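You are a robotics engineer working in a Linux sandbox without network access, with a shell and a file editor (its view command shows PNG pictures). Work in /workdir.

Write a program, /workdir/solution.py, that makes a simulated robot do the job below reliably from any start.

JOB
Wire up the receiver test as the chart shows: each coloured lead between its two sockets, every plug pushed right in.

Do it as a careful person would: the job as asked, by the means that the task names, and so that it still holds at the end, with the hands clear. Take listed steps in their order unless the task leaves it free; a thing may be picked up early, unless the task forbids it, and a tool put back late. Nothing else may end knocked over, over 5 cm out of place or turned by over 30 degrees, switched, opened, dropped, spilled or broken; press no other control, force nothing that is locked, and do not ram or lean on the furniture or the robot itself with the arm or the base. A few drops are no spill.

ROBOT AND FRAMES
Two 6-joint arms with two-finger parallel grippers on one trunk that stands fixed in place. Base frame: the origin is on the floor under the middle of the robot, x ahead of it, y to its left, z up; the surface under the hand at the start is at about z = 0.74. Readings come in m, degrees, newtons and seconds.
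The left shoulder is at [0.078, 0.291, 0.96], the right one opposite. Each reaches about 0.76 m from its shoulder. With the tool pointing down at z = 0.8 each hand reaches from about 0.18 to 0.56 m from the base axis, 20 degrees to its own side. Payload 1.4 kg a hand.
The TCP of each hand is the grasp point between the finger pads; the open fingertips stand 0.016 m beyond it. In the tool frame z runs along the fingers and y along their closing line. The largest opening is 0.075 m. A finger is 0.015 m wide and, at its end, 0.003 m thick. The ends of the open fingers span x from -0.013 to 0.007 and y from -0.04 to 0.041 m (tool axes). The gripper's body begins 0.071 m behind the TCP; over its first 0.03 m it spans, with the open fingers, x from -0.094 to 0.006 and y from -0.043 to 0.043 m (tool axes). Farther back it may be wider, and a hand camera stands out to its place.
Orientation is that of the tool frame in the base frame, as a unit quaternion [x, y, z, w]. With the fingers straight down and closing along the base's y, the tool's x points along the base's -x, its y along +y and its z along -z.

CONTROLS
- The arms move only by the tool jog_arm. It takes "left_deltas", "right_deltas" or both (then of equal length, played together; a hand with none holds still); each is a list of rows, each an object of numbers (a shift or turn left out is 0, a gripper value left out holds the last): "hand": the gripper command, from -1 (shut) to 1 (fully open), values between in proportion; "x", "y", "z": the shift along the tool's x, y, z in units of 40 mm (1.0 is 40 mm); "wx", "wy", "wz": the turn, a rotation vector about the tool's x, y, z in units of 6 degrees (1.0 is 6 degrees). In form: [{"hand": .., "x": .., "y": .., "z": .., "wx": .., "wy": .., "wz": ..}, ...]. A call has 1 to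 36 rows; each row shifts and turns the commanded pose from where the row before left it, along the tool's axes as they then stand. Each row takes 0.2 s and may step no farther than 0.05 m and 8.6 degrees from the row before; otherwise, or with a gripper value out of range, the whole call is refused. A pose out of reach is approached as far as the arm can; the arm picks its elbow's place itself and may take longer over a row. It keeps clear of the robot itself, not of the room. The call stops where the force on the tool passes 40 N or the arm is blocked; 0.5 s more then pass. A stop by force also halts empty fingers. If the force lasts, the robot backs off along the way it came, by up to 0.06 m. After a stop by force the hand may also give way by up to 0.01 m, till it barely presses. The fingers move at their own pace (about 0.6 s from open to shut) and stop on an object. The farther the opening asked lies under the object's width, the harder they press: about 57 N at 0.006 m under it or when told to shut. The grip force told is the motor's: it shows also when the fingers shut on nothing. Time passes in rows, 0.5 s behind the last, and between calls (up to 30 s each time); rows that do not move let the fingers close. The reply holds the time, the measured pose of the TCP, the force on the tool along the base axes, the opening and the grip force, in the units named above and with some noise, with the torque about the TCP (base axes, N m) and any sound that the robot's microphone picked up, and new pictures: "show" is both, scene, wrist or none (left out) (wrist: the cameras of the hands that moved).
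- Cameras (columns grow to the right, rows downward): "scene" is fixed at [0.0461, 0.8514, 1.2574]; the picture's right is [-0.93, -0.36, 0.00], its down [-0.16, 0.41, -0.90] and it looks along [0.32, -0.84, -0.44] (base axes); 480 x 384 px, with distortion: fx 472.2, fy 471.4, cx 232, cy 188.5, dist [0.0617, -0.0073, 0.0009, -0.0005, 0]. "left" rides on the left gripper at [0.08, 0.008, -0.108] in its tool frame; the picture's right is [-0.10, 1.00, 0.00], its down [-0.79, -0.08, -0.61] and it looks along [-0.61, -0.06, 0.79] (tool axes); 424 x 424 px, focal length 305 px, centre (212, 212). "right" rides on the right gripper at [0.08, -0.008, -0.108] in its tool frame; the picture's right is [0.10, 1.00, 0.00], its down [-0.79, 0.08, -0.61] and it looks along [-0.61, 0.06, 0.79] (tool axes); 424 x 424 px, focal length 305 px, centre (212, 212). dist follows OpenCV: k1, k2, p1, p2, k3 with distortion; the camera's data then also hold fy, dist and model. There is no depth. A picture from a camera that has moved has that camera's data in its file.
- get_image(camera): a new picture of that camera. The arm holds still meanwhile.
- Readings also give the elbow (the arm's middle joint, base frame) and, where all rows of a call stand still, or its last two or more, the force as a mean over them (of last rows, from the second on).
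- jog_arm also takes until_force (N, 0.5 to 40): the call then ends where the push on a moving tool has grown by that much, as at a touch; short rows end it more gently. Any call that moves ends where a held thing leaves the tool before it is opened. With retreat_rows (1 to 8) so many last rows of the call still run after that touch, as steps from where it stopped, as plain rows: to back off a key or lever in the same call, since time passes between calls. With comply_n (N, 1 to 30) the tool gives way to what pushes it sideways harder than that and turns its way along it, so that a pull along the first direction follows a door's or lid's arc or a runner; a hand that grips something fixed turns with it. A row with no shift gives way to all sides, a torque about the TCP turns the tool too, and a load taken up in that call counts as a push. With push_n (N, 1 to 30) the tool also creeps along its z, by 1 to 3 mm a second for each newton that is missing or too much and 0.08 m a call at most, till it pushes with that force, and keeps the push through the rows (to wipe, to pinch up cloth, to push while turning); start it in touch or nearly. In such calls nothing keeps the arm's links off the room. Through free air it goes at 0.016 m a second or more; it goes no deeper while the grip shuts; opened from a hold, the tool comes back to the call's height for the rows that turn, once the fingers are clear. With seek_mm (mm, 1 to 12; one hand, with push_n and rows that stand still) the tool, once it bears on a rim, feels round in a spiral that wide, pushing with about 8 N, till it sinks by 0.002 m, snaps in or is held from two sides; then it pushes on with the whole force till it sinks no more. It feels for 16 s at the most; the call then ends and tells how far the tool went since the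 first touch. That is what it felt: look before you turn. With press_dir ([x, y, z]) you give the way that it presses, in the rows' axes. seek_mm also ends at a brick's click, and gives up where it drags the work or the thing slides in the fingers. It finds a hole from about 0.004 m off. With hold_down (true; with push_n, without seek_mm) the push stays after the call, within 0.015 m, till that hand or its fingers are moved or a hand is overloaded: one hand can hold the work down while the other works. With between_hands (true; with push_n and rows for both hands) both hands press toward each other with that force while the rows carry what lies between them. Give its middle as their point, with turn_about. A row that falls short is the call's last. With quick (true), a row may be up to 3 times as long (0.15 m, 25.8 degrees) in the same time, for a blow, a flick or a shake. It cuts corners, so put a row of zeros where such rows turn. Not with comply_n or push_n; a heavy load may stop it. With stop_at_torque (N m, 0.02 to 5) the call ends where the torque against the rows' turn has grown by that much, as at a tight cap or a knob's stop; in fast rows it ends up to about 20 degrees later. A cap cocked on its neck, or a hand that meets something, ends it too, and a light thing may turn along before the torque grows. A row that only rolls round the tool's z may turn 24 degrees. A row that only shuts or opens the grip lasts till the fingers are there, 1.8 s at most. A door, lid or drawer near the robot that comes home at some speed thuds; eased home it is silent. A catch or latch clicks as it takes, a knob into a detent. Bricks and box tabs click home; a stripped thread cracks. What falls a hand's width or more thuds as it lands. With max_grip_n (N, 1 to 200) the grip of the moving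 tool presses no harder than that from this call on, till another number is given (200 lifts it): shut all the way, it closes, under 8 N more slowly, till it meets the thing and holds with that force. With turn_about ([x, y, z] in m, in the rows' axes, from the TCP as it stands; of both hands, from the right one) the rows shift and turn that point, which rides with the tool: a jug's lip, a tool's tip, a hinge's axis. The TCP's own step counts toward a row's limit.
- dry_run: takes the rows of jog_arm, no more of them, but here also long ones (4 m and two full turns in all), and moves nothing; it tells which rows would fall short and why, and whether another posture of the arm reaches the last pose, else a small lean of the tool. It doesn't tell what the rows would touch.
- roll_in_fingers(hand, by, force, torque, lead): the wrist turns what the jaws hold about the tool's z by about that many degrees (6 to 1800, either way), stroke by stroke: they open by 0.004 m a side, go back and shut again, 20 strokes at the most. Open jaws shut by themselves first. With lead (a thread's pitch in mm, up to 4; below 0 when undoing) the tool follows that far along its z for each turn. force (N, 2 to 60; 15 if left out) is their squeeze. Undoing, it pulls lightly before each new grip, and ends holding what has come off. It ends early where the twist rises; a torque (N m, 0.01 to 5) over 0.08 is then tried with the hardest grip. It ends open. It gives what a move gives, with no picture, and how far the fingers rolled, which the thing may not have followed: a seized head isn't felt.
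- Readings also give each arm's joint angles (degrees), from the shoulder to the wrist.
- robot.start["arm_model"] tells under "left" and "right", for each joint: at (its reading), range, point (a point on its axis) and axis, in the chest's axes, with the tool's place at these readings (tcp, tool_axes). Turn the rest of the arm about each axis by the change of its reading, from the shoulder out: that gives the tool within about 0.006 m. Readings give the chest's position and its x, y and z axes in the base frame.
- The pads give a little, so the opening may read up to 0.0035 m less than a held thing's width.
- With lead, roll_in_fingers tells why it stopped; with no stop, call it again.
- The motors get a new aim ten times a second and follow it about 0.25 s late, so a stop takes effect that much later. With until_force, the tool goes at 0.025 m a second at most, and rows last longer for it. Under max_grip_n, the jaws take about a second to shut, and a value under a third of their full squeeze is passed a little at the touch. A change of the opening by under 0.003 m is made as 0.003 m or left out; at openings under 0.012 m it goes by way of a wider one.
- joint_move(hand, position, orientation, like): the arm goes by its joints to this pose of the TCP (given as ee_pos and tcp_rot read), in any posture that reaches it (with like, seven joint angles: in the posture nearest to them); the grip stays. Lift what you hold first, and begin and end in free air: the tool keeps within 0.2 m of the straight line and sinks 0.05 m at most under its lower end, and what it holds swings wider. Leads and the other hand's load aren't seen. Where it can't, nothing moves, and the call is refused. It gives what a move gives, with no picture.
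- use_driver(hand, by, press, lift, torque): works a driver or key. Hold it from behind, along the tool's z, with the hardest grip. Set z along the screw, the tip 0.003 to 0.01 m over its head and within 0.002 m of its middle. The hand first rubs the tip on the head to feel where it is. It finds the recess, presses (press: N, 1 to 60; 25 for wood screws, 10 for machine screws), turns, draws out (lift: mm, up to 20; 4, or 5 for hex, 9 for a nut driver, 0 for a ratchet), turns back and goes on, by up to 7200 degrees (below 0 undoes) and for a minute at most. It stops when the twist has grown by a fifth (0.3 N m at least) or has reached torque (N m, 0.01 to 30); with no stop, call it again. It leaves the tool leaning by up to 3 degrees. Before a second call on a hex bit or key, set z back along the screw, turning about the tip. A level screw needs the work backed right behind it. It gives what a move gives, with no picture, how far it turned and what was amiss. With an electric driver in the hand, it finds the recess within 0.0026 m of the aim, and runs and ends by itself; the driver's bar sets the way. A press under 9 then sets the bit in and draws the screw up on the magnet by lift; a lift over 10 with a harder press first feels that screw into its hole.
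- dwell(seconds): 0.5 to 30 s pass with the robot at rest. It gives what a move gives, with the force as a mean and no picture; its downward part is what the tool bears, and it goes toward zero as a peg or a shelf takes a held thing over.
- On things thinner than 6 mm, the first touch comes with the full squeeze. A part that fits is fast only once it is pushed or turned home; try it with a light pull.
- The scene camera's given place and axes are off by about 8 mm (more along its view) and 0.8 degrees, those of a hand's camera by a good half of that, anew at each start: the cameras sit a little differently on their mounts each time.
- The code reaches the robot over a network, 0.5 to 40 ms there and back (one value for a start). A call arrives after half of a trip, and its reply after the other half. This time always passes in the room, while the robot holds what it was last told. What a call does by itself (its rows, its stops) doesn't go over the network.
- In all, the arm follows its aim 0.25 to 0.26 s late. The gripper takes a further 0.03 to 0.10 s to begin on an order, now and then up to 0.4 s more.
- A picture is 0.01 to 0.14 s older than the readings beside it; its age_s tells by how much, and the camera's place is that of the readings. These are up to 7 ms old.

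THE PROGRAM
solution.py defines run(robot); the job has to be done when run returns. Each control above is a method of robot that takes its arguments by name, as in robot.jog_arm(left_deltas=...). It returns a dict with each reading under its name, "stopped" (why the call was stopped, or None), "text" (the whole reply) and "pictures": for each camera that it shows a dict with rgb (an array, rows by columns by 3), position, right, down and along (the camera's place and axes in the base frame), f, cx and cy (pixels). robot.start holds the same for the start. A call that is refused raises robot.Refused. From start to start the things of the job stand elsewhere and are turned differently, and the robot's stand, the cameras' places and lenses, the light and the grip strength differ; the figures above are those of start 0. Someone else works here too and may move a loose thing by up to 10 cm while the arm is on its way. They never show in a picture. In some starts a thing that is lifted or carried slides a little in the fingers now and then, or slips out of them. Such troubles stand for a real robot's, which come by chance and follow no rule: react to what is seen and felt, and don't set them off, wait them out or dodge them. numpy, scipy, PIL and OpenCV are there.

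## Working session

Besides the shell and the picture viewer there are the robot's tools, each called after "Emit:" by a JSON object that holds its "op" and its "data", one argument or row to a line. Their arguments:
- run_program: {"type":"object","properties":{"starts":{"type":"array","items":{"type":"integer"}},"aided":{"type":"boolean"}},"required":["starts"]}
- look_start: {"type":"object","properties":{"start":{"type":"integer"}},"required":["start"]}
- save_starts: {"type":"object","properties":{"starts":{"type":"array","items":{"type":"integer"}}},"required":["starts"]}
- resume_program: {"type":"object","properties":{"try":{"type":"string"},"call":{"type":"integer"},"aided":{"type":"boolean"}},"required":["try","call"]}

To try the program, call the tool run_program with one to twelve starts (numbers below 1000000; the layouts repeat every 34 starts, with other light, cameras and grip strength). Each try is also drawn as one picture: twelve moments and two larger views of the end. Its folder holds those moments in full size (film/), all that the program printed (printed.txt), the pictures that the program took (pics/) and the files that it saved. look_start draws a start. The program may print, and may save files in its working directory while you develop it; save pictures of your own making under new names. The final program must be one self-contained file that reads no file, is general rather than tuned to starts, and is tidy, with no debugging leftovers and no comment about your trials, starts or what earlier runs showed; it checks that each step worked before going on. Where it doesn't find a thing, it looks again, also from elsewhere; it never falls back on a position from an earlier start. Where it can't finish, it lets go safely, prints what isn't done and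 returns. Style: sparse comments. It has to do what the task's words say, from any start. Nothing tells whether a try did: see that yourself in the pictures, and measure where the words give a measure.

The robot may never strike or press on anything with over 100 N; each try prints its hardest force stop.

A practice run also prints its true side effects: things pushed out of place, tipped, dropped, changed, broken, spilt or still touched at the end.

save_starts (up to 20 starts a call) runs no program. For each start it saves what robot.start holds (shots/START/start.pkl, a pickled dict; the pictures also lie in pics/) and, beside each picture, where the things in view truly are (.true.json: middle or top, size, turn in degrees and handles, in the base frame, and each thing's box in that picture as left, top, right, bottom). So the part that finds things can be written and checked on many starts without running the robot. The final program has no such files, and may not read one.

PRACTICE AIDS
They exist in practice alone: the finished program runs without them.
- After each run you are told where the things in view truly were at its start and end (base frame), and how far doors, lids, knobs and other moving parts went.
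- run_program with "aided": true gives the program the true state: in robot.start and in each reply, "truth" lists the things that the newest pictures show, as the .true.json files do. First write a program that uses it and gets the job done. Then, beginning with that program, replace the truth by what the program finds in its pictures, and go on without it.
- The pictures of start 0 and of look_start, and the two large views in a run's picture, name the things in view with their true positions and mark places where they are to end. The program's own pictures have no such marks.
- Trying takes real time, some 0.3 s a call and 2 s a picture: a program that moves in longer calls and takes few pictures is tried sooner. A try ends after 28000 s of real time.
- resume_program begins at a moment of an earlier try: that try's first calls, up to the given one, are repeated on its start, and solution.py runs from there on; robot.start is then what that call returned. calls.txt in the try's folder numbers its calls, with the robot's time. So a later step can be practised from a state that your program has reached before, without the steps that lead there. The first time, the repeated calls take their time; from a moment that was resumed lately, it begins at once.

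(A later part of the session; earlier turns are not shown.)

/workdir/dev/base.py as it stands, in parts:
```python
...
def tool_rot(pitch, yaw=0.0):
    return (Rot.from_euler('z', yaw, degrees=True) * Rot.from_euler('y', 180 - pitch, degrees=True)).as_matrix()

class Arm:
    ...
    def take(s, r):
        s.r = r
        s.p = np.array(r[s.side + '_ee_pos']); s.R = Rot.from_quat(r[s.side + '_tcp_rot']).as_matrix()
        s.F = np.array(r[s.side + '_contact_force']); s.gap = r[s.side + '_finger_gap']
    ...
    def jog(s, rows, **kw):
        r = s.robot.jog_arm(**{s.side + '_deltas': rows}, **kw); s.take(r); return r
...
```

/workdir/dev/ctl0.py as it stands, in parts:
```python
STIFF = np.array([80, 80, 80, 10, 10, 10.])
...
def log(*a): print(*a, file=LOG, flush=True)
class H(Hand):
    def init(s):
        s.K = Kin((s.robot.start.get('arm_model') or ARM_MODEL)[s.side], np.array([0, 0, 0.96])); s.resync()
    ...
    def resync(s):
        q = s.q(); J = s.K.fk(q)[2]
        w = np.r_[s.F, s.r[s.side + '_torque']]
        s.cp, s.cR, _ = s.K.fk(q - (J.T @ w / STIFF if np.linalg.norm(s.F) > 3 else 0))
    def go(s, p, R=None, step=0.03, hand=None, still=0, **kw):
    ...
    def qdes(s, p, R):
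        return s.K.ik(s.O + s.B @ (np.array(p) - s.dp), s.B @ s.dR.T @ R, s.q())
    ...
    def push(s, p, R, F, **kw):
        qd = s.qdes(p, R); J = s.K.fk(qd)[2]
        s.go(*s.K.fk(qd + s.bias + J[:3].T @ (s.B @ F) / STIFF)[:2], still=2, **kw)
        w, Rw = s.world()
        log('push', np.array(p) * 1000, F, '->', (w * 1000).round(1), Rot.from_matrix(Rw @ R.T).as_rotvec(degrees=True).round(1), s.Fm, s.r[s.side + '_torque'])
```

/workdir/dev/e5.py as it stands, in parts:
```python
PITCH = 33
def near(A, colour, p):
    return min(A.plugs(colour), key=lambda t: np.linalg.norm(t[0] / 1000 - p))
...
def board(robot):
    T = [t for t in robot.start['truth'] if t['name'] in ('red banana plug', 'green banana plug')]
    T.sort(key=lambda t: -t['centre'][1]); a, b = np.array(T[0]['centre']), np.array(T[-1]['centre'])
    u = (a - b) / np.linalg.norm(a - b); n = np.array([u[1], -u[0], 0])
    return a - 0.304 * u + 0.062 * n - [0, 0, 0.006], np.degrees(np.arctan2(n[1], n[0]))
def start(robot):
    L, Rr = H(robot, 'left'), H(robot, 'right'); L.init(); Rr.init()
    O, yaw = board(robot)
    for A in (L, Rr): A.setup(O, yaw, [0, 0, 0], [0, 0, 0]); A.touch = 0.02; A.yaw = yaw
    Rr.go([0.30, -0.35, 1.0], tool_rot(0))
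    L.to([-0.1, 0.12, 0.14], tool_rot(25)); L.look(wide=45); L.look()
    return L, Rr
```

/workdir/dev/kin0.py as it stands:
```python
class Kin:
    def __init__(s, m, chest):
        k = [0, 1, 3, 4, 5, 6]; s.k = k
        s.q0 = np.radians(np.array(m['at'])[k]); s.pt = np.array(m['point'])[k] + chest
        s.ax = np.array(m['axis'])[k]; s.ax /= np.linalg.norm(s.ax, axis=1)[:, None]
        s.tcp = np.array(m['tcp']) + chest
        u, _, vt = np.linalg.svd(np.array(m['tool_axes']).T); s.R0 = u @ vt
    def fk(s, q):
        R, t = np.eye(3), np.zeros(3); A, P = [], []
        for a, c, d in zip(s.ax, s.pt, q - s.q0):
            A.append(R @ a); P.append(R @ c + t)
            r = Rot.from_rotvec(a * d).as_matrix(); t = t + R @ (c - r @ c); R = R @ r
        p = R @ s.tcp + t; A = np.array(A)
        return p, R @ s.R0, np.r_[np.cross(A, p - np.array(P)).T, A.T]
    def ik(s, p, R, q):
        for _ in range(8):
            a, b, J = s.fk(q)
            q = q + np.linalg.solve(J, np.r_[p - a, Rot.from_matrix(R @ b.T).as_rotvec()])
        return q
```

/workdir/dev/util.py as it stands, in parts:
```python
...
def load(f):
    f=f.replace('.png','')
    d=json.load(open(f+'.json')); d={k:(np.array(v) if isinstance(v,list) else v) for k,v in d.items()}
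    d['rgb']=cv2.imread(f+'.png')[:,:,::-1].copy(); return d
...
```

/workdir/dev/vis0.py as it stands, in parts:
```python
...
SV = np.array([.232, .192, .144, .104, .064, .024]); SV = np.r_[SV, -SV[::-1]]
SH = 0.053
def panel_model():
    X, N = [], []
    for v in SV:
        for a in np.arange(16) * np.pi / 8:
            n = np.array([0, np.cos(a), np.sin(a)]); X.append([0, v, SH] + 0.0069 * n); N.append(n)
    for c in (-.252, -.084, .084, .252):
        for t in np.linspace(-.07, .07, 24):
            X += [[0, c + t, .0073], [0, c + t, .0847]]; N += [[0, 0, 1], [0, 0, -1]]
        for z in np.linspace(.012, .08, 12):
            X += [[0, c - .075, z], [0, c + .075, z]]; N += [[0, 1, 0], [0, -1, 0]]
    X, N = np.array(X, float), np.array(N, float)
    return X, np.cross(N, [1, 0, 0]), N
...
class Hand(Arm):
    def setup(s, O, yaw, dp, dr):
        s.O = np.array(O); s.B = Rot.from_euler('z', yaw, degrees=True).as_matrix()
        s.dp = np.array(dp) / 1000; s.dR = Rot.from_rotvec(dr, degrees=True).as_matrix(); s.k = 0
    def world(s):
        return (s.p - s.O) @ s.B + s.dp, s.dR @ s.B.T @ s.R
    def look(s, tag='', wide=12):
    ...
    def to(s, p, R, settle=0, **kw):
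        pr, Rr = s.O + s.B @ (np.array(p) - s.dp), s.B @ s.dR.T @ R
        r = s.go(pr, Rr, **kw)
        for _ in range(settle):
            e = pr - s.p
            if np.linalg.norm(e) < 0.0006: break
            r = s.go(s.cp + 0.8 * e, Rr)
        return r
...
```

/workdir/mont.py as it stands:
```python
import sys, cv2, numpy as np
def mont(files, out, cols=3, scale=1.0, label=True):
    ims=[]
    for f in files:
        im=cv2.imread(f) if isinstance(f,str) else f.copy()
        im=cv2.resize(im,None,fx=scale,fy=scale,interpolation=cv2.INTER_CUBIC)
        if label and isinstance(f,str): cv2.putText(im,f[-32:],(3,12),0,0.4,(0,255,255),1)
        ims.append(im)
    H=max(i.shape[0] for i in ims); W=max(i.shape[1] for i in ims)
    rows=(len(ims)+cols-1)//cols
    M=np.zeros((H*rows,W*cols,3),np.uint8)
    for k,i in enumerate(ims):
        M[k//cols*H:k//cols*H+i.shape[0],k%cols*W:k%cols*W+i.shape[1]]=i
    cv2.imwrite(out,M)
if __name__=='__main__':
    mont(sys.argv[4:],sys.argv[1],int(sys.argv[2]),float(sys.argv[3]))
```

```bash
cd /workdir/dev; cat > e9.py <<'E'
def run(robot):
    A = H(robot, 'left'); A.init()
    O = np.array([0.49831, 0.07793, 0.75]); 
    st = pickle.load(open('/workdir/shots/8/start.pkl', 'rb')) if False else None
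    A.setup(O8, YAW8, [1.7, -1.5, -6.0], [-3.1, 4.4, 0.9]); A.yaw = YAW8; A.bias = np.zeros(6)
    P = tool_rot(PITCH); D = []
    for k in range(6):
        A.jog([{}]); log('still', A.p * 1000)
    for k in range(4):
        A.take(robot.dwell(seconds=0.5)); log('dwell', A.p * 1000)
    A.look(); w = A.world()[0]
    rel = near(A, 'black', w + [0.015, 0, -0.015])[0] / 1000 - w; log('rel', rel * 1000)
    rng = np.random.default_rng(1)
    def state():
        T = [np.array(t['centre']) for t in A.r.get('truth', []) if t['name'] == 'black banana plug']
        T = max(T, key=lambda t: t[2]) if T else np.zeros(3)
        return np.r_[(A.world()[0] + rel) * 1000, (T - A.O) @ A.B * 1000, A.Fm]
    for k in range(60):
        off = rng.uniform(-0.004, 0.004, 2)
        g = np.array([-0.033, 0.192 + off[0], 0.0515 + off[1]]) - rel
        A.to(g, P); a = state(); A.bias *= 0
        A.push(g + [0.005, 0, 0], P, [2.5, 0, 0]); b = state()
        D.append((off, a, b)); log('peck', off * 1000, a.round(1), b.round(1))
        A.to(g - [0.004, 0, 0], P)
    A.look()
    pickle.dump(D, open('peck.pkl', 'wb'))
E
python3 - <<'E'
import pickle, numpy as np
st=pickle.load(open('/workdir/shots/8/start.pkl','rb'))
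import json
T=json.load(open('/workdir/shots/8/pics/000_scene.true.json')) if 0 else None
import glob; print(glob.glob('/workdir/shots/8/**',recursive=True)); print(st.keys())
E
```

```text
['/workdir/shots/8/', '/workdir/shots/8/start.pkl', '/workdir/shots/8/pics', '/workdir/shots/8/pics/000_scene.png', '/workdir/shots/8/pics/000_left.json', '/workdir/shots/8/pics/000_left.png', '/workdir/shots/8/pics/000_scene.json', '/workdir/shots/8/pics/000_scene.true.json', '/workdir/shots/8/pics/000_right.true.json', '/workdir/shots/8/pics/000_right.png', '/workdir/shots/8/pics/000_left.true.json', '/workdir/shots/8/pics/000_right.json']
dict_keys(['stopped', 'text', 'time', 'left_ee_pos', 'left_tcp_rot', 'left_contact_force', 'left_torque', 'left_finger_gap', 'left_finger_force', 'left_joint angles', 'left_elbow', 'right_ee_pos', 'right_tcp_rot', 'right_contact_force', 'right_torque', 'right_finger_gap', 'right_finger_force', 'right_joint angles', 'right_elbow', 'chest position', 'chest axes', 'pictures', 'arm_model'])
```

```bash
cd /workdir/dev; python3 - <<'E'
import json, numpy as np
T=json.load(open('/workdir/shots/8/pics/000_scene.true.json'))
print(type(T)); print(T if isinstance(T,dict) and 0 else (T[:2] if isinstance(T,list) else list(T.keys())))
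E
sed -i "s/^def run(robot):/O8, YAW8 = board(type('R', (), dict(start=dict(truth=[dict(name='red banana plug', centre=[.431,.381,.756]), dict(name='green banana plug', centre=[.439,-.117,.756])]))))\ndef run(robot):/; /O = np.array(\[0.498/d; /st = pickle.load/d" e9.py; cat base.py vis0.py kin0.py am0.py ctl0.py e5.py e9.py > ../solution.py; python3 -c "
import pickle
st=pickle.load(open('/workdir/shots/8/start.pkl','rb'))
open('am0.py','w').write('ARM_MODEL = '+repr(st['arm_model'])+'\n')"; cat base.py vis0.py kin0.py am0.py ctl0.py e5.py e9.py > ../solution.py; sed -n 20,36p ../runs/010_start8/calls.txt
```

```text
<class 'dict'>
['time_s', 'things']
20 17.1 s jog_arm
21 17.9 s jog_arm
22 18.8 s jog_arm
23 18.8 s get_image
24 20.1 s jog_arm
25 22.2 s jog_arm
26 22.2 s get_image
27 23.0 s jog_arm
28 23.7 s jog_arm
29 24.4 s jog_arm
30 24.4 s get_image
31 25.2 s jog_arm
32 25.9 s jog_arm
33 26.6 s jog_arm
34 27.4 s jog_arm
35 28.1 s jog_arm
36 28.1 s get_image
```

Emit:
{"op": "resume_program", "data": {
  "try": "runs/010_start8",
  "call": 29,
  "aided": true
}}

```text
start 8: the program ran to its end; ended at 193 s after 192 calls; force stops 0; side effects: wire black lead a is still touched; picture: runs/012_start8/film.png
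truly, at the start (base frame, m): red test lead middle [0.344, 0.35, 0.753]; red banana plug middle [0.431, 0.381, 0.756], turned -89.0 degrees; red banana plug middle [0.432, 0.323, 0.756], turned -89.0 degrees; black test lead middle [0.348, 0.13, 0.753]; black banana plug middle [0.435, 0.161, 0.756], turned -89.0 degrees; black banana plug middle [0.436, 0.103, 0.756], turned -89.0 degrees; yellow test lead middle [0.346, 0.24, 0.753]; yellow banana plug middle [0.433, 0.271, 0.756], turned -89.0 degrees; yellow banana plug middle [0.434, 0.213, 0.756], turned -89.0 degrees; green test lead middle [0.351, -0.089, 0.753]; green banana plug middle [0.438, -0.059, 0.756], turned -89.0 degrees; green banana plug middle [0.439, -0.117, 0.756], turned -89.0 degrees; blue test lead middle [0.349, 0.02, 0.753]; blue banana plug middle [0.436, 0.051, 0.756], turned -89.0 degrees; blue banana plug middle [0.437, -0.007, 0.756], turned -89.0 degrees; white test lead middle [0.353, -0.199, 0.753]
truly, at the end (base frame, m): red test lead middle [0.344, 0.35, 0.753]; red banana plug middle [0.431, 0.381, 0.756], turned -89.0 degrees; red banana plug middle [0.432, 0.323, 0.756], turned -89.0 degrees; black test lead middle [0.373, 0.216, 0.768]; black banana plug middle [0.454, 0.272, 0.798], turned -89.0 degrees; black banana plug middle [0.438, 0.115, 0.756], turned -136.0 degrees; yellow test lead middle [0.346, 0.24, 0.753]; yellow banana plug middle [0.433, 0.271, 0.756], turned -89.0 degrees; yellow banana plug middle [0.434, 0.213, 0.756], turned -89.0 degrees; green test lead middle [0.351, -0.089, 0.753]; green banana plug middle [0.438, -0.059, 0.756], turned -89.0 degrees; green banana plug middle [0.439, -0.117, 0.756], turned -89.0 degrees; blue test lead middle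 [0.349, 0.02, 0.753]; blue banana plug middle [0.436, 0.051, 0.756], turned -89.0 degrees; blue banana plug middle [0.437, -0.007, 0.756], turned -89.0 degrees; white test lead middle [0.353, -0.199, 0.753]
```

```bash
cd /workdir; grep -v "^to\|^push" runs/012_start8/log.txt
```

```text
still [433.8 269.5 820.6]
still [433.8 269.5 820.6]
still [433.8 269.5 820.6]
still [433.8 269.5 820.6]
still [433.8 269.5 820.6]
still [433.8 269.5 820.6]
dwell [433.8 269.5 820.6]
dwell [433.8 269.5 820.6]
dwell [433.8 269.5 820.6]
dwell [433.8 269.5 820.7]
look 0  131 tcp [-0.0592  0.1911  0.065 ] dp [ 1.752  -1.3411 -5.6955] dR [-3.16  4.44  0.96]
rel [ 20.4532   1.4845 -13.0045]
peck [0.0946 3.6037] [-36.  192.7  54.2 -35.8 192.6  55.   -0.6   0.2  -0.1] [-29.5 191.9  58.7 -29.8 192.5  59.   -3.5   0.3   0.4]
peck [-2.8467  3.5892] [-36.1 187.   56.  -35.9 188.6  57.   -1.3   0.6   0.4] [-29.4 187.7  58.  -29.9 188.5  58.   -3.5   0.3   0.3]
peck [-1.5053 -0.6134] [-31.7 188.8  53.7 -31.9 188.5  54.    1.2  -1.    0.4] [-29.1 189.5  54.  -29.9 188.5  54.   -3.9  -0.1   0.8]
peck [ 2.6216 -0.7264] [-35.  193.3  50.  -34.8 192.5  51.   -1.9   0.9  -0.2] [-28.4 192.1  52.7 -28.8 192.5  53.   -3.7   0.5  -0.6]
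peck [ 0.3967 -3.7795] [-31.7 191.4  50.  -31.8 192.5  50.    1.3  -0.9   0.4] [-25.2 192.2  51.  -25.8 191.4  51.   -2.4   0.2  -0.8]
peck [2.0281 0.3051] [-35.2 193.7  50.  -35.8 192.6  50.   -0.5   0.6  -0.9] [-28.8 193.7  53.8 -29.8 192.5  54.   -3.3  -0.4  -0.5]
peck [-1.3621  2.3074] [-35.7 191.7  54.8 -35.8 193.6  55.    0.8   0.    0.8] [-28.7 192.6  56.4 -28.8 192.5  57.   -4.3   0.2   0.6]
peck [-1.5744 -0.372 ] [-33.3 191.1  52.1 -32.8 192.5  53.   -1.5  -1.   -0.1] [-28.8 191.5  54.9 -28.8 192.5  55.   -4.1   0.3   0.8]
peck [-2.9277 -0.7751] [-34.4 188.9  54.1 -33.8 190.5  55.   -0.2   0.3   0. ] [-28.5 189.4  56.6 -28.8 190.5  57.   -4.7   0.2   1.4]
peck [-2.3724 -1.9015] [-35.2 189.4  51.2 -35.8 189.6  52.   -1.4   0.7  -0.4] [-28.5 188.7  53.4 -28.9 188.5  54.   -5.2   0.8   1.9]
peck [ 2.0029 -1.7567] [-36.3 194.9  48.2 -36.8 194.6  49.   -0.8   0.    0.1] [-28.6 194.1  53.9 -28.8 193.5  54.   -2.5  -0.4   0.1]
peck [-0.1185  3.8459] [-36.3 192.7  52.  -36.8 194.6  52.    0.6   0.8  -1.8] [-28.9 194.3  57.  -28.8 194.5  57.   -3.1   0.4  -0.4]
peck [3.6933 1.7983] [-36.  195.5  53.3 -35.8 194.6  54.   -2.6  -0.7   0.8] [-28.7 195.6  57.9 -28.8 194.5  58.   -3.7  -0.2   0.4]
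peck [ 0.3298 -1.7849] [-33.5 192.1  51.8 -32.8 193.5  52.    0.2   0.9   0.3] [-28.6 192.9  54.2 -28.8 193.5  55.   -3.8   0.    0.2]
peck [-2.7148  3.7594] [-34.7 188.8  53.6 -34.8 190.5  53.   -0.6   0.6  -0.5] [-28.5 188.6  56.9 -28.8 189.5  57.   -4.6   0.5   0.8]
peck [ 0.1285 -3.0731] [-34.2 189.2  49.9 -33.9 188.5  50.   -0.6  -0.1   1.1] [-28.5 188.8  51.5 -28.9 188.5  52.   -4.8  -0.1  -0. ]
peck [0.9879 2.2135] [-35.2 191.7  51.  -35.8 190.6  51.   -0.5  -0.7  -1.5] [-28.5 191.6  55.1 -28.8 190.5  55.   -3.2  -0.   -0.5]
peck [0.904  3.3384] [-34.7 191.9  53.8 -34.8 191.5  54.   -1.4  -0.3  -0.6] [-28.4 192.   55.8 -28.8 190.5  56.   -4.5  -0.6   0.8]
peck [-3.6833  0.2287] [-34.1 187.4  51.9 -33.8 189.5  52.   -1.4   0.7   0.4] [-28.8 187.1  55.3 -28.9 188.5  56.   -4.    0.6   0.1]
peck [-0.3253 -3.5012] [-33.  189.4  48.4 -32.9 188.5  49.   -0.3   0.2   0.8] [-28.7 189.4  50.7 -28.9 188.5  51.   -3.7  -0.3   0.2]
peck [1.1306 2.8211] [-36.  191.   51.4 -35.8 190.6  51.   -1.   -0.8  -0.4] [-28.3 192.2  56.1 -28.8 191.5  56.   -3.5  -0.2  -0.6]
peck [ 0.7435 -1.9192] [-35.  191.3  50.4 -34.8 192.5  51.   -0.4   0.3   1. ] [-27.2 192.4  52.  -27.8 191.4  52.   -2.5  -0.3  -1.5]
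peck [2.7191 0.076 ] [-33.9 194.6  50.  -33.8 193.5  50.   -1.5   0.8  -0.7] [-28.3 193.3  52.9 -28.8 193.5  53.   -4.9   0.1   1.2]
peck [0.0871 2.0242] [-34.5 191.8  49.9 -34.8 193.5  50.   -0.7   0.9   1. ] [-28.5 192.3  54.  -28.8 192.5  54.   -3.9  -0.    0.4]
peck [-2.8166  2.557 ] [-31.9 189.5  53.5 -31.8 191.5  54.   -0.7   0.5  -0.1] [-28.3 189.9  54.1 -28.8 191.5  54.   -4.6   0.6   0.4]
peck [1.4663 2.2968] [-32.9 191.9  51.3 -32.8 191.5  51.   -0.6   0.3   0.2] [-28.3 192.   54.6 -28.8 191.5  54.   -4.6  -0.6   0.2]
peck [-2.4671  2.4189] [-33.5 187.9  52.3 -32.8 189.5  53.   -1.1   1.6   0.8] [-28.5 187.8  55.8 -28.8 189.5  56.   -4.1   0.4  -0.4]
peck [-2.4694 -3.3476] [-33.3 188.   48.9 -32.8 189.5  49.   -1.5   0.5   0.5] [-28.4 188.5  49.7 -28.8 189.5  50.   -4.8   0.4   1. ]
peck [2.8418 2.8903] [-36.8 192.9  51.8 -36.8 192.6  51.   -0.5  -0.7  -1.7] [-28.5 192.7  56.6 -28.8 192.5  57.   -4.3  -0.    0.7]
peck [ 3.0123 -0.2247] [-32.4 194.4  52.4 -32.8 193.5  53.   -0.9  -0.9   0.5] [-28.3 194.3  54.  -28.8 193.5  54.   -4.5   0.1   0.7]
peck [-1.8076 -3.9433] [-32.7 192.5  48.6 -32.8 194.5  49.   -2.1   0.6   0.8] [-28.5 192.6  48.5 -28.8 193.5  48.   -4.2   0.5   0. ]
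peck [1.1658 1.7593] [-35.8 192.5  47.9 -35.8 191.6  47.    0.1  -1.1  -1.2] [-26.7 191.7  53.  -26.8 191.4  53.   -2.1   0.1  -1.2]
peck [ 2.6846 -1.745 ] [-31.9 193.5  48.8 -31.8 192.5  49.   -0.5  -1.1   0.5] [-25.2 190.8  51.3 -24.8 191.4  52.   -2.    0.4  -0.6]
peck [-2.2783  1.1147] [-32.7 188.3  52.6 -32.8 189.5  53.    1.1   0.    0.5] [-28.  188.8  53.8 -28.8 189.5  54.   -4.6   0.3   0.5]
peck [2.4404 3.7094] [-34.6 192.6  51.5 -34.8 192.5  51.   -1.1  -0.6  -1.7] [-28.1 192.4  56.  -28.8 191.5  56.   -3.5  -0.2   0.7]
peck [-2.7958 -0.1423] [-32.4 189.9  51.6 -31.8 191.5  52.   -1.2   0.9   0. ] [-26.8 191.6  52.7 -26.8 191.4  53.   -2.4   0.2  -1.6]
peck [ 3.1577 -0.6183] [-36.3 195.6  49.5 -36.8 194.6  50.   -0.2   0.5   0.7] [-28.6 194.7  53.9 -28.8 194.5  54.   -3.9   0.2  -0.4]
peck [ 0.716  -3.8041] [-33.8 193.   48.7 -33.8 194.5  49.   -0.5  -1.    0.6] [-28.4 193.6  50.3 -28.8 193.5  50.   -4.4   0.4   0.6]
peck [1.3877 3.3527] [-35.3 193.6  52.7 -35.8 193.6  52.   -0.2   1.   -2.4] [-28.1 193.4  56.9 -28.8 193.5  57.   -4.    0.1   0.8]
peck [2.6146 3.0842] [-35.5 195.3  53.3 -35.8 194.6  54.   -1.1  -1.3   0.7] [-28.4 194.3  57.4 -28.8 193.5  57.   -3.6   0.2   0.4]
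peck [ 1.2828 -2.0356] [-34.7 193.2  50.6 -34.8 194.5  51.   -0.5   0.2   0.3] [-28.6 193.7  53.5 -28.8 193.5  54.   -4.    0.2   0.3]
peck [ 2.1481 -2.3066] [-35.2 194.4  49.7 -34.8 194.5  50.   -1.6   0.1  -0.6] [-28.5 194.5  51.5 -28.8 194.5  52.   -3.6   0.1   0.2]
peck [ 2.6502 -3.4983] [-34.7 194.2  49.8 -34.8 194.5  50.   -0.9   0.    0.7] [-28.5 194.2  51.1 -28.8 193.5  51.   -3.7   0.   -0.2]
peck [ 2.6039 -2.6839] [-34.4 194.   50.1 -33.8 194.5  51.   -0.5  -0.4   0.9] [-28.4 194.5  51.6 -28.8 193.5  52.   -3.9  -0.1   0.5]
peck [-0.9988 -1.4661] [-33.7 190.9  50.6 -33.8 192.5  51.   -1.   -0.3  -0.3] [-26.2 191.8  52.5 -26.8 191.4  52.   -2.   -0.2  -0.9]
peck [ 1.5307 -2.5714] [-30.7 192.6  51.3 -30.8 192.5  51.    0.4  -1.1  -0.1] [-25.7 192.2  51.7 -25.8 191.4  52.   -2.2  -0.3  -1. ]
peck [-0.83   -3.9534] [-34.4 190.2  47.8 -33.8 191.5  48.   -1.2   0.3   0.6] [-25.5 189.9  52.  -25.8 191.4  52.   -1.4   0.3  -1.5]
peck [-1.9    -0.6305] [-35.  190.5  49.6 -34.8 191.5  50.   -1.3   0.1  -0.4] [-28.  190.6  53.8 -28.8 191.5  54.   -2.2  -0.   -1.5]
peck [-3.1526  1.0653] [-34.  188.1  53.9 -33.8 189.5  54.   -1.2   0.8  -0.4] [-28.3 188.   57.1 -28.9 188.5  57.   -5.3   0.1   2.1]
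peck [-0.9566  1.8024] [-36.2 188.7  52.5 -35.9 187.6  53.   -1.    0.5   0.2] [-28.2 188.5  55.4 -28.9 187.5  56.   -3.8   0.2   0.5]
peck [ 1.2309 -0.5502] [-34.4 193.7  52.  -34.8 193.5  52.   -1.6  -1.    0.6] [-28.4 193.9  54.  -28.8 193.5  54.   -4.3  -0.1   0.6]
peck [2.9386 1.0571] [-36.1 194.3  51.2 -35.8 193.6  52.   -1.4  -0.4   0.7] [-28.7 194.3  56.1 -28.8 193.5  56.   -4.1   0.1   0.5]
peck [ 2.4822 -1.2656] [-34.3 194.4  52.3 -33.8 193.5  53.   -1.7  -0.4  -0.5] [-28.3 193.9  53.3 -28.8 193.5  53.   -3.8   0.5   0.4]
peck [ 0.3494 -2.4296] [-34.6 192.3  49.6 -34.8 193.5  50.   -1.4   0.3   0.3] [-26.6 190.7  52.5 -26.8 191.4  52.   -1.8   0.   -0.6]
peck [ 3.9691 -2.0543] [-33.9 196.1  49.8 -33.7 195.5  50.   -2.    0.1  -1. ] [-28.3 195.6  51.4 -28.8 194.5  51.   -4.1   0.4   0.3]
peck [-1.9451 -3.4145] [-35.2 190.8  48.1 -34.8 192.5  48.   -2.    0.8   0.4] [-24.5 190.4  52.1 -24.8 191.4  52.   -2.5   0.1  -1. ]
peck [-1.9376  2.105 ] [-33.9 191.9  50.  -33.8 191.5  49.   -0.4  -0.2  -0.2] [-27.8 190.8  53.9 -28.8 191.5  54.   -2.2  -0.1  -1.3]
peck [ 1.5831 -2.9706] [-32.7 192.7  49.3 -32.8 192.5  49.   -0.9   0.4  -0.2] [-25.3 192.5  51.9 -25.8 191.4  52.   -2.2  -0.   -1.7]
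peck [-0.9901 -0.6326] [-33.7 191.2  50.5 -33.8 192.5  51.   -0.3   0.5   0.3] [-27.8 191.9  53.2 -27.8 191.4  53.   -2.3   0.   -0.7]
peck [ 1.3199 -0.3526] [-35.2 193.4  50.9 -34.8 192.5  51.   -0.8  -1.   -0.8] [-28.3 193.8  54.1 -28.8 193.5  54.   -4.4   0.2   0.5]
look 1  134 tcp [-0.0621  0.1926  0.0608] dp [ 0.3612 -1.2051 -6.0948] dR [-3.08  3.95  1.22]
```

```bash
cd /workdir/dev
cat > e10.py <<'E'
O8, YAW8 = board(type('R', (), dict(start=dict(truth=[dict(name='red banana plug', centre=[.431,.381,.756]), dict(name='green banana plug', centre=[.439,-.117,.756])]))))
def run(robot):
    A = H(robot, 'left'); A.init()
    A.setup(O8, YAW8, [1.7, -1.5, -6.0], [-3.1, 4.4, 0.9]); A.yaw = YAW8; A.bias = np.zeros(6)
    P = tool_rot(PITCH)
    A.look(); w = A.world()[0]
    rel = near(A, 'black', w + [0.015, 0, -0.015])[0] / 1000 - w; log('rel', rel * 1000)
    def state(tag):
        T = max([t for t in A.r.get('truth', []) if t['name'] == 'black banana plug'], key=lambda t: t['centre'][2])
        log('S', tag, ((A.world()[0] + rel) * 1000).round(1), ((np.array(T['centre']) - A.O) @ A.B * 1000).round(1), T['yaw'], T['tilt'], A.Fm, 'pitch', Rot.from_matrix(A.world()[1] @ P.T).as_rotvec(degrees=True).round(1))
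        return (A.world()[0] + rel)[0]
    def qc(p, F):
        qd = A.qdes(p, P); return qd + A.K.fk(qd)[2][:3].T @ (A.B @ F) / STIFF
    def path(qs, still=0):
        rows = []
        for q in qs:
            p, R, _ = A.K.fk(q); rows += A.rows(p, R); A.cp, A.cR = p, R
        r = A.jog(rows + [{}] * still); A.Fm = np.array(r.get('left_mean force', A.F))
        if r['stopped']: log('STOP', r['text']); A.resync()
        extra = [l for l in r['text'].split('\n') if 'sound' in l or 'hear' in l or 'click' in l]
        if extra: log(extra)
    g = np.array([-0.029, 0.1914, 0.052]) - rel
    A.to(g + [-0.004, 0.002, 0.002], P); state('pre')
    path([qc(g + [0.001, 0.002, 0.002], [0, 0, 0]), qc(g + [0.001, 0.002, 0.002], [1.5, 0, 0])]); x = state('touch')
    for dz in (0, -0.0015, 0.0015, -0.003, 0.003):
        if x > -0.0265: break
        path([qc(g + [0.001, 0, dz], [1.5, fy, 0]) for fy in (1.2, -1.2, 1.2, -1.2, 0)]); x = state(('sweep', dz))
    F = 1.5
    for k in range(22):
        w = A.world()[0]
        path([qc([w[0] + 0.001, g[1], g[2]], [F, 0, 0])], still=2); x2 = state(('push', F))
        if x2 - x < 0.001: F += 1
        x = x2
        if F > 13: break
    A.look()
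    w = A.world()[0]
    path([qc([w[0], g[1], g[2]], [f, 0, 0]) for f in (8, 4, 0)], still=2); state('relax')
    A.look()
    A.go(A.cp, hand=-0.4); state('open'); A.look()
    A.to(w + [-0.015, 0, 0.04], P); A.look(); state('up')
    A.to([-0.1, 0.12, 0.18], tool_rot(0)); A.look(); robot.get_image(camera='scene')
E
cat base.py vis0.py kin0.py am0.py ctl0.py e5.py e10.py | sed 's/^SH = 0.053/SH = 0.052/; s/c + t, .0073/c + t, .0063/; s/c + t, .0847/c + t, .0837/' > ../solution.py
```

```text
(no output)
```

Emit:
{"op": "resume_program", "data": {
  "try": "runs/010_start8",
  "call": 29,
  "aided": true
}}

```text
start 8: the program ran to its end; ended at 59 s after 35 calls; force stops 0; side effects: none; picture: runs/013_start8/film.png
truly, at the start (base frame, m): red test lead middle [0.344, 0.35, 0.753]; red banana plug middle [0.431, 0.381, 0.756], turned -89.0 degrees; red banana plug middle [0.432, 0.323, 0.756], turned -89.0 degrees; black test lead middle [0.348, 0.13, 0.753]; black banana plug middle [0.435, 0.161, 0.756], turned -89.0 degrees; black banana plug middle [0.436, 0.103, 0.756], turned -89.0 degrees; yellow test lead middle [0.346, 0.24, 0.753]; yellow banana plug middle [0.433, 0.271, 0.756], turned -89.0 degrees; yellow banana plug middle [0.434, 0.213, 0.756], turned -89.0 degrees; green test lead middle [0.351, -0.089, 0.753]; green banana plug middle [0.438, -0.059, 0.756], turned -89.0 degrees; green banana plug middle [0.439, -0.117, 0.756], turned -89.0 degrees; blue test lead middle [0.349, 0.02, 0.753]; blue banana plug middle [0.436, 0.051, 0.756], turned -89.0 degrees; blue banana plug middle [0.437, -0.007, 0.756], turned -89.0 degrees; white test lead middle [0.353, -0.199, 0.753]
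truly, at the end (base frame, m): red test lead middle [0.344, 0.35, 0.753]; red banana plug middle [0.431, 0.381, 0.756], turned -89.0 degrees; red banana plug middle [0.432, 0.323, 0.756], turned -89.0 degrees; black test lead middle [0.387, 0.218, 0.769]; black banana plug middle [0.477, 0.269, 0.802], turned -89.0 degrees; black banana plug middle [0.44, 0.112, 0.756], turned -138.0 degrees; yellow test lead middle [0.346, 0.24, 0.753]; yellow banana plug middle [0.433, 0.271, 0.756], turned -89.0 degrees; yellow banana plug middle [0.434, 0.213, 0.756], turned -89.0 degrees; green test lead middle [0.351, -0.089, 0.753]; green banana plug middle [0.438, -0.059, 0.756], turned -89.0 degrees; green banana plug middle [0.439, -0.117, 0.756], turned -89.0 degrees; blue test lead middle [0.349, 0.02, 0.753]; blue banana plug middle [0.436, 0.051, 0.756], turned -89.0 degrees; blue banana plug middle [0.437, -0.007, 0.756], turned -89.0 degrees; white test lead middle [0.353, -0.199, 0.753]
```

```bash
cd /workdir; cat runs/013_start8/log.txt
```

```text
look 0  131 tcp [-0.0591  0.1912  0.0638] dp [ 1.9368 -1.1452 -6.8833] dR [-3.16  4.4   1.  ]
rel [ 20.27     1.3885 -11.8167]
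to [-53.27   192.0115  65.8167] [[0.7, 0.1, -0.4]] [-0.2  0.1 -0.4]
S pre [-33.7 193.3  54.4] [-33.8 192.5  55. ] -89.0 90 [-0.2  0.1 -0.4] pitch [ 0.  -0.3  0.2]
S touch [-29.6 192.3  56. ] [-29.8 192.5  56. ] -89.0 90 [-1.8  0.8 -0.9] pitch [ 0.  -0.3  0.2]
S ('sweep', 0) [-29.8 191.6  53.4] [-29.8 192.5  54. ] -89.0 90 [-1.8 -0.2 -0.2] pitch [-0.  -0.1  0.3]
S ('sweep', -0.0015) [-29.1 192.1  52.9] [-28.8 192.5  53. ] -89.0 90 [-0.9  0.6 -0.4] pitch [ 0.2 -0.3  0.4]
S ('sweep', 0.0015) [-29.1 191.3  52.9] [-28.8 191.5  53. ] -89.0 90 [-1.5 -0.2 -1.2] pitch [-0.2 -0.3  0.5]
S ('sweep', -0.003) [-28.1 190.6  52.2] [-27.8 191.4  52. ] -89.0 90 [-0.5  0.1 -0.6] pitch [-0.  -0.3  0.3]
S ('sweep', 0.003) [-28.  191.1  52.7] [-27.8 191.4  53. ] -89.0 90 [-0.2  0.1 -1.8] pitch [-0.1 -0.3  0.3]
S ('push', 1.5) [-28.  190.9  52.4] [-27.8 191.4  53. ] -89.0 90 [-1.34  0.16 -0.52] pitch [-0.1 -0.3  0.3]
S ('push', 2.5) [-27.7 190.5  52.5] [-27.8 191.4  52. ] -89.0 90 [-1.28  0.06 -1.24] pitch [-0.1 -0.4  0.3]
S ('push', 3.5) [-27.8 190.4  52.5] [-27.8 191.4  52. ] -89.0 90 [-2.93  0.47 -2.39] pitch [ 0.2 -0.6  0.5]
S ('push', 4.5) [-26.8 191.3  52.8] [-27.8 191.4  52. ] -89.0 90 [-3.52  0.3  -2.05] pitch [ 0.2 -0.6  0.4]
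S ('push', 4.5) [-26.6 191.5  52.8] [-27.8 191.4  52. ] -89.0 90 [-3.06  0.03 -3.79] pitch [ 0.3 -0.5  0.4]
S ('push', 5.5) [-25.3 192.4  52.6] [-26.8 191.4  52. ] -89.0 90 [-2.12  0.22 -4.05] pitch [ 0.4 -0.6  0.6]
S ('push', 5.5) [-24.4 192.4  52.5] [-25.8 191.4  52. ] -89.0 90 [-4.3   0.35 -2.19] pitch [ 0.4 -0.7  0.7]
S ('push', 6.5) [-22.9 192.4  52.4] [-24.8 191.4  52. ] -89.0 90 [-5.61  0.07 -1.57] pitch [ 0.5 -0.8  0.6]
S ('push', 6.5) [-22.5 192.3  52.6] [-23.8 191.4  52. ] -89.0 90 [-7.23  0.53 -1.33] pitch [ 0.5 -0.7  0.6]
S ('push', 7.5) [-21.7 192.1  52.7] [-23.8 191.4  52. ] -89.0 90 [-7.2   0.52 -1.6 ] pitch [ 0.4 -0.8  0.7]
S ('push', 8.5) [-17.9 192.   53.1] [-19.8 191.3  52. ] -89.0 91 [-4.04  0.06 -5.57] pitch [ 0.5 -1.4  0.7]
S ('push', 8.5) [-16.2 192.3  52.9] [-18.8 191.3  52. ] -89.0 90 [-8.58  0.45 -1.  ] pitch [ 0.5 -0.9  0.6]
S ('push', 8.5) [-15.7 192.6  53. ] [-17.8 191.3  52. ] -89.0 90 [-9.76  0.06 -0.24] pitch [ 0.6 -0.7  0.6]
S ('push', 9.5) [-14.9 192.8  52.9] [-17.8 191.3  52. ] -89.0 90 [-10.27   0.44   1.08] pitch [ 0.6 -0.7  0.5]
S ('push', 10.5) [-14.3 192.6  53.7] [-16.8 191.3  52. ] -89.0 90 [-10.12   0.45  -1.67] pitch [ 0.5 -0.5  0.5]
S ('push', 11.5) [-14.  192.8  53.9] [-16.8 191.3  52. ] -89.0 90 [-11.54  -0.15  -1.42] pitch [ 0.6 -0.6  0.6]
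STOP time: 53.2
left_ee_pos: [0.4542, 0.2689, 0.8212]
left_tcp_rot: [0.006, 0.949, 0.03, 0.313]
left_contact_force: [1.2, -1.1, -1.7]
left_mean force: [-10.16, 0.11, -1.73]
left_torque: [0.01, 0.09, 0.0]
left_finger_gap: 0.0107
left_finger_force: 51.5
left_joint angles: [7.1, 18.4, 0.0, 127.7, -2.2, 97.3, 4.0]
left_elbow: [0.1631, 0.2871, 1.2111]
right_ee_pos: [0.2988, -0.3516, 1.0013]
right_tcp_rot: [-0.001, 1.0, 0.0, -0.004]
right_contact_force: [-0.5, 0.2, 1.1]
right_mean force: [0.54, -0.28, -0.03]
right_torque: [-0.01, 0.0, 0.01]
right_finger_gap: 0.0749
right_finger_force: 0.1
right_joint angles: [-10.3, 3.9, 0.0, 95.8, 80.8, 90.1, -10.3]
right_elbow: [0.0971, -0.3071, 1.2231]
left joints allow a turn about the tool's z of: [120.0, -120.0]
chest position: [0.0003, 0.0001, 0.96]
chest axes: [[1.0, 0.0, -0.0001], [0.0, 1.0, 0.0], [0.0001, 0.0, 1.0]]
stops so far: 1
stopped in row 3 (left hand): the arm was blocked; the commanded pose is now the measured one
S ('push', 12.5) [-18.4 191.8  52.5] [-18.8 191.3  53. ] -89.0 89 [-10.16   0.11  -1.73] pitch [0.3 0.9 0.4]
look 1  113 tcp [-0.0403  0.1897  0.0636] dp [ 0.2759 -1.8698 -7.5643] dR [-3.21  3.93  0.99]
S relax [-19.  192.1  51.1] [-17.8 191.3  52. ] -90.0 89 [-1.99 -1.04  2.42] pitch [-0.1 -0.2 -0.2]
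look 2  116 tcp [-0.0394  0.1905  0.063 ] dp [ 0.1525 -2.1374 -7.5231] dR [-3.21  3.9   0.99]
S open [-17.7 191.7  52. ] [-17.8 191.3  52. ] -89.0 91 [-0.44 -0.24  0.92] pitch [-0.1 -0.7 -0.1]
look 3  114 tcp [-0.0375  0.1903  0.0637] dp [ 0.5639 -2.0884 -7.5512] dR [-3.18  3.82  0.86]
to [-55.3276 189.6721 103.6357] [[-4.1, -1.0, -0.5]] [-0.8  0.5 -1.1]
look 4  152 tcp [-0.0507  0.1917  0.1041] dp [ 1.1187 -0.9731 -7.6005] dR [-3.18  3.71  1.09]
S up [-30.4 193.1  92.3] [-17.8 191.3  52. ] -89.0 91 [-0.8  0.5 -1.1] pitch [-0.  -1.  -0.1]
to [-100.  120.  180.] [[-0.3, -1.0, -0.3]] [-1.3  0.9 -1. ]
look 5  246 tcp [-0.1012  0.1244  0.1874] dp [-0.3447  2.3572 -0.5046] dR [-2.4   3.59  3.02]
```

```bash
cd /workdir; ls runs/013_start8/pics; python3 mont.py v/a.png 3 1.5 $(ls runs/013_start8/pics/*.png | tail -6)
```

```text
036_left.json
036_left.png
066_left.json
066_left.png
068_left.json
068_left.png
070_left.json
070_left.png
073_left.json
073_left.png
075_left.json
075_left.png
076_scene.json
076_scene.png
```

View /workdir/v/a.png

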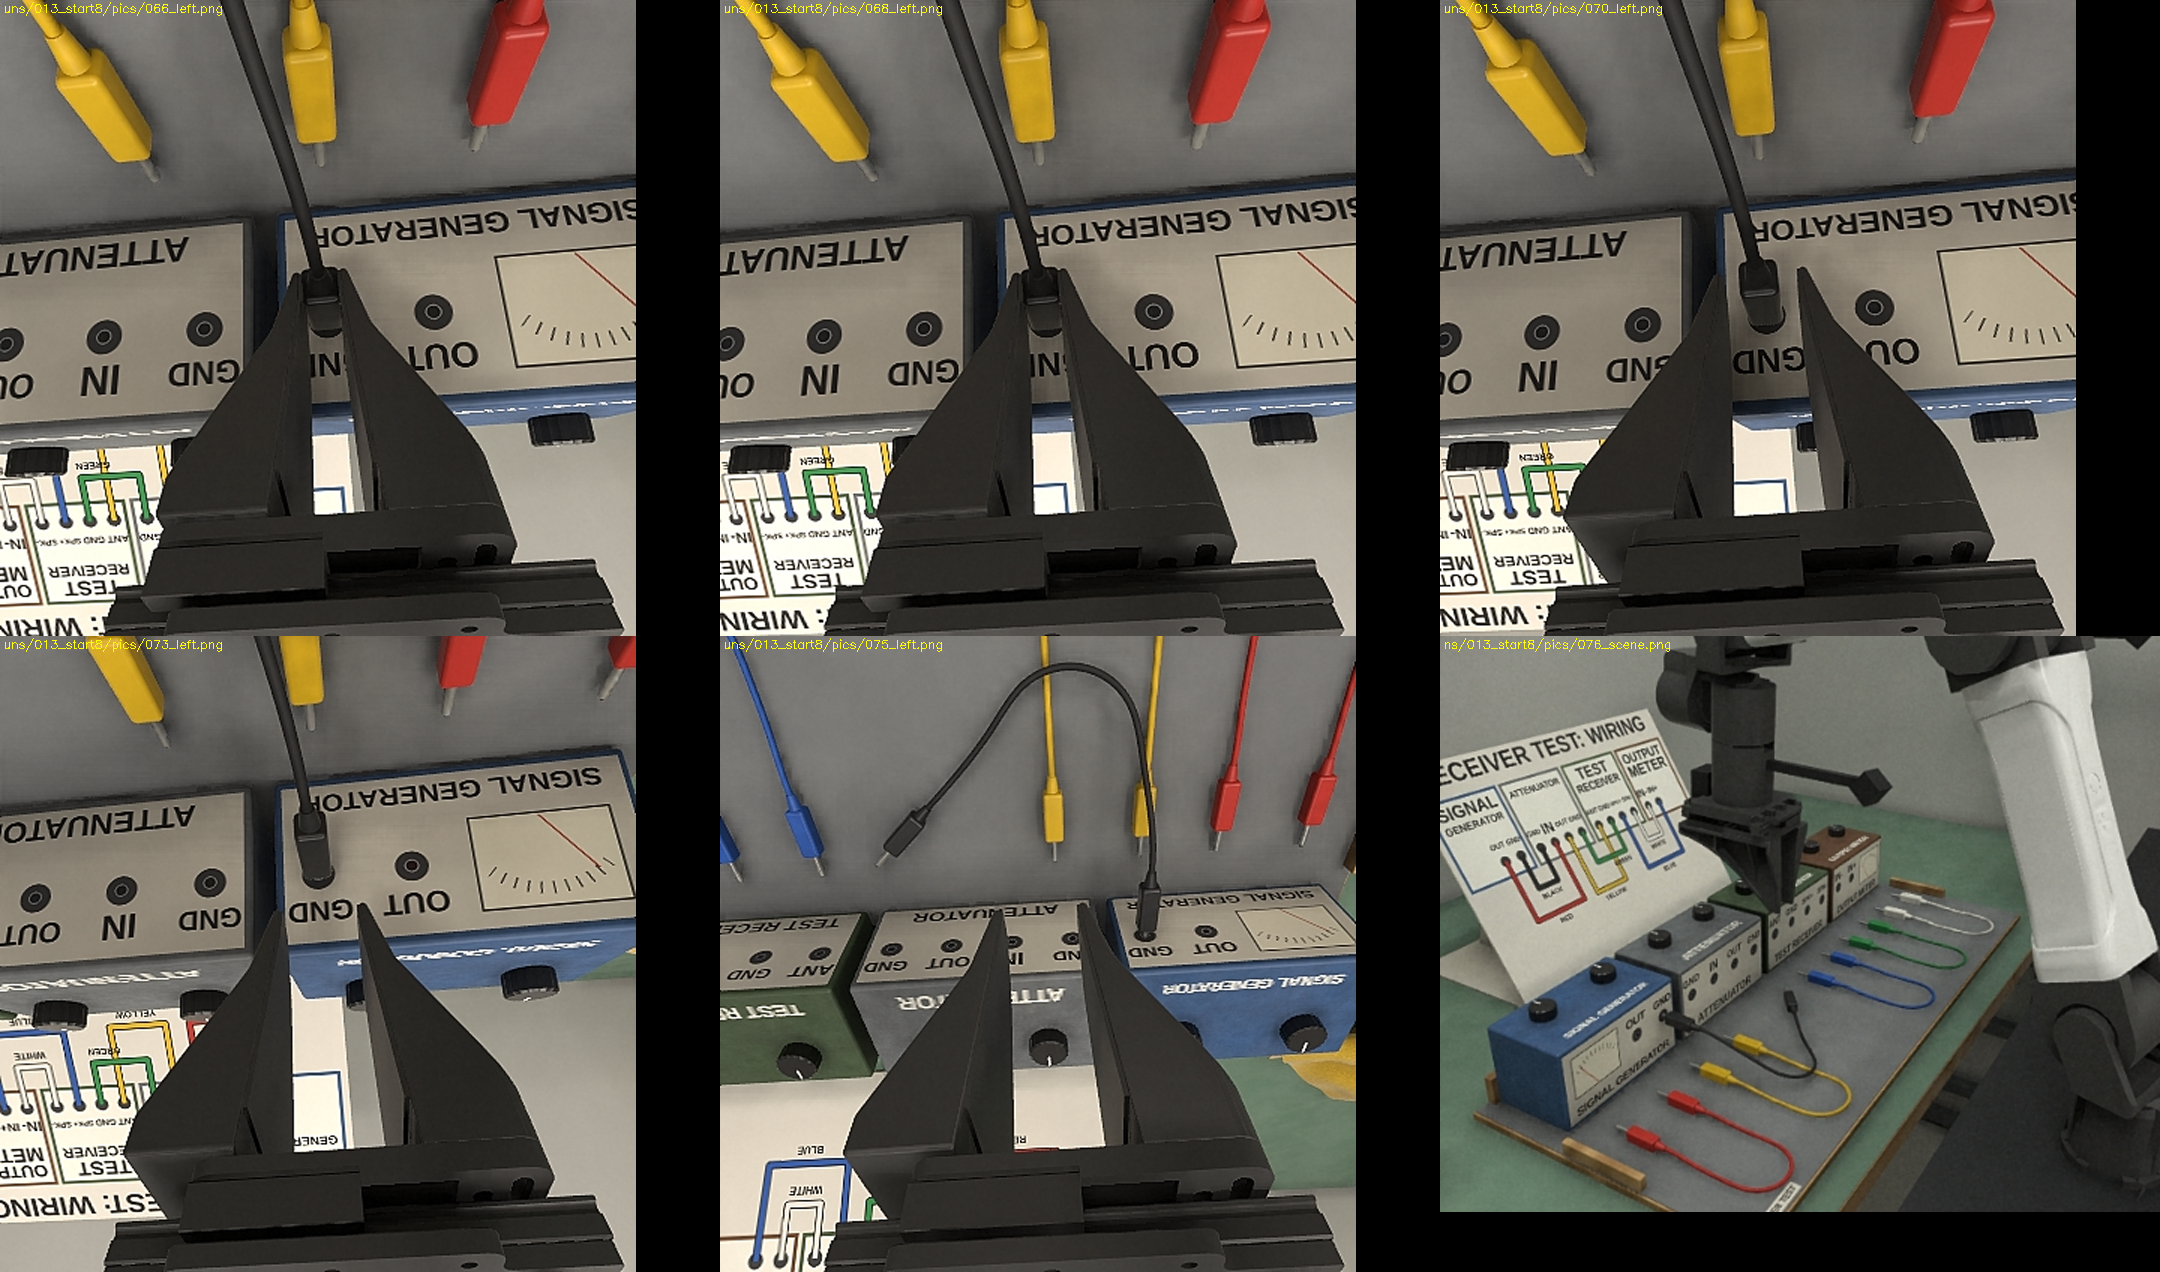

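```bash
cd /workdir; python3 - <<'E'
import cv2
from mont import mont
a=cv2.imread('runs/013_start8/pics/075_left.png')[150:220,250:320]
b=cv2.imread('runs/013_start8/pics/076_scene.png')[225:295,125:195]
c=cv2.imread('runs/013_start8/pics/073_left.png')[105:175,175:245]
import numpy as np
g=lambda i:(255*(i/255.)**0.6).astype(np.uint8)
mont([g(a),g(b),g(c)],'v/a.png',3,9)
E
```

```text
(no output)
```

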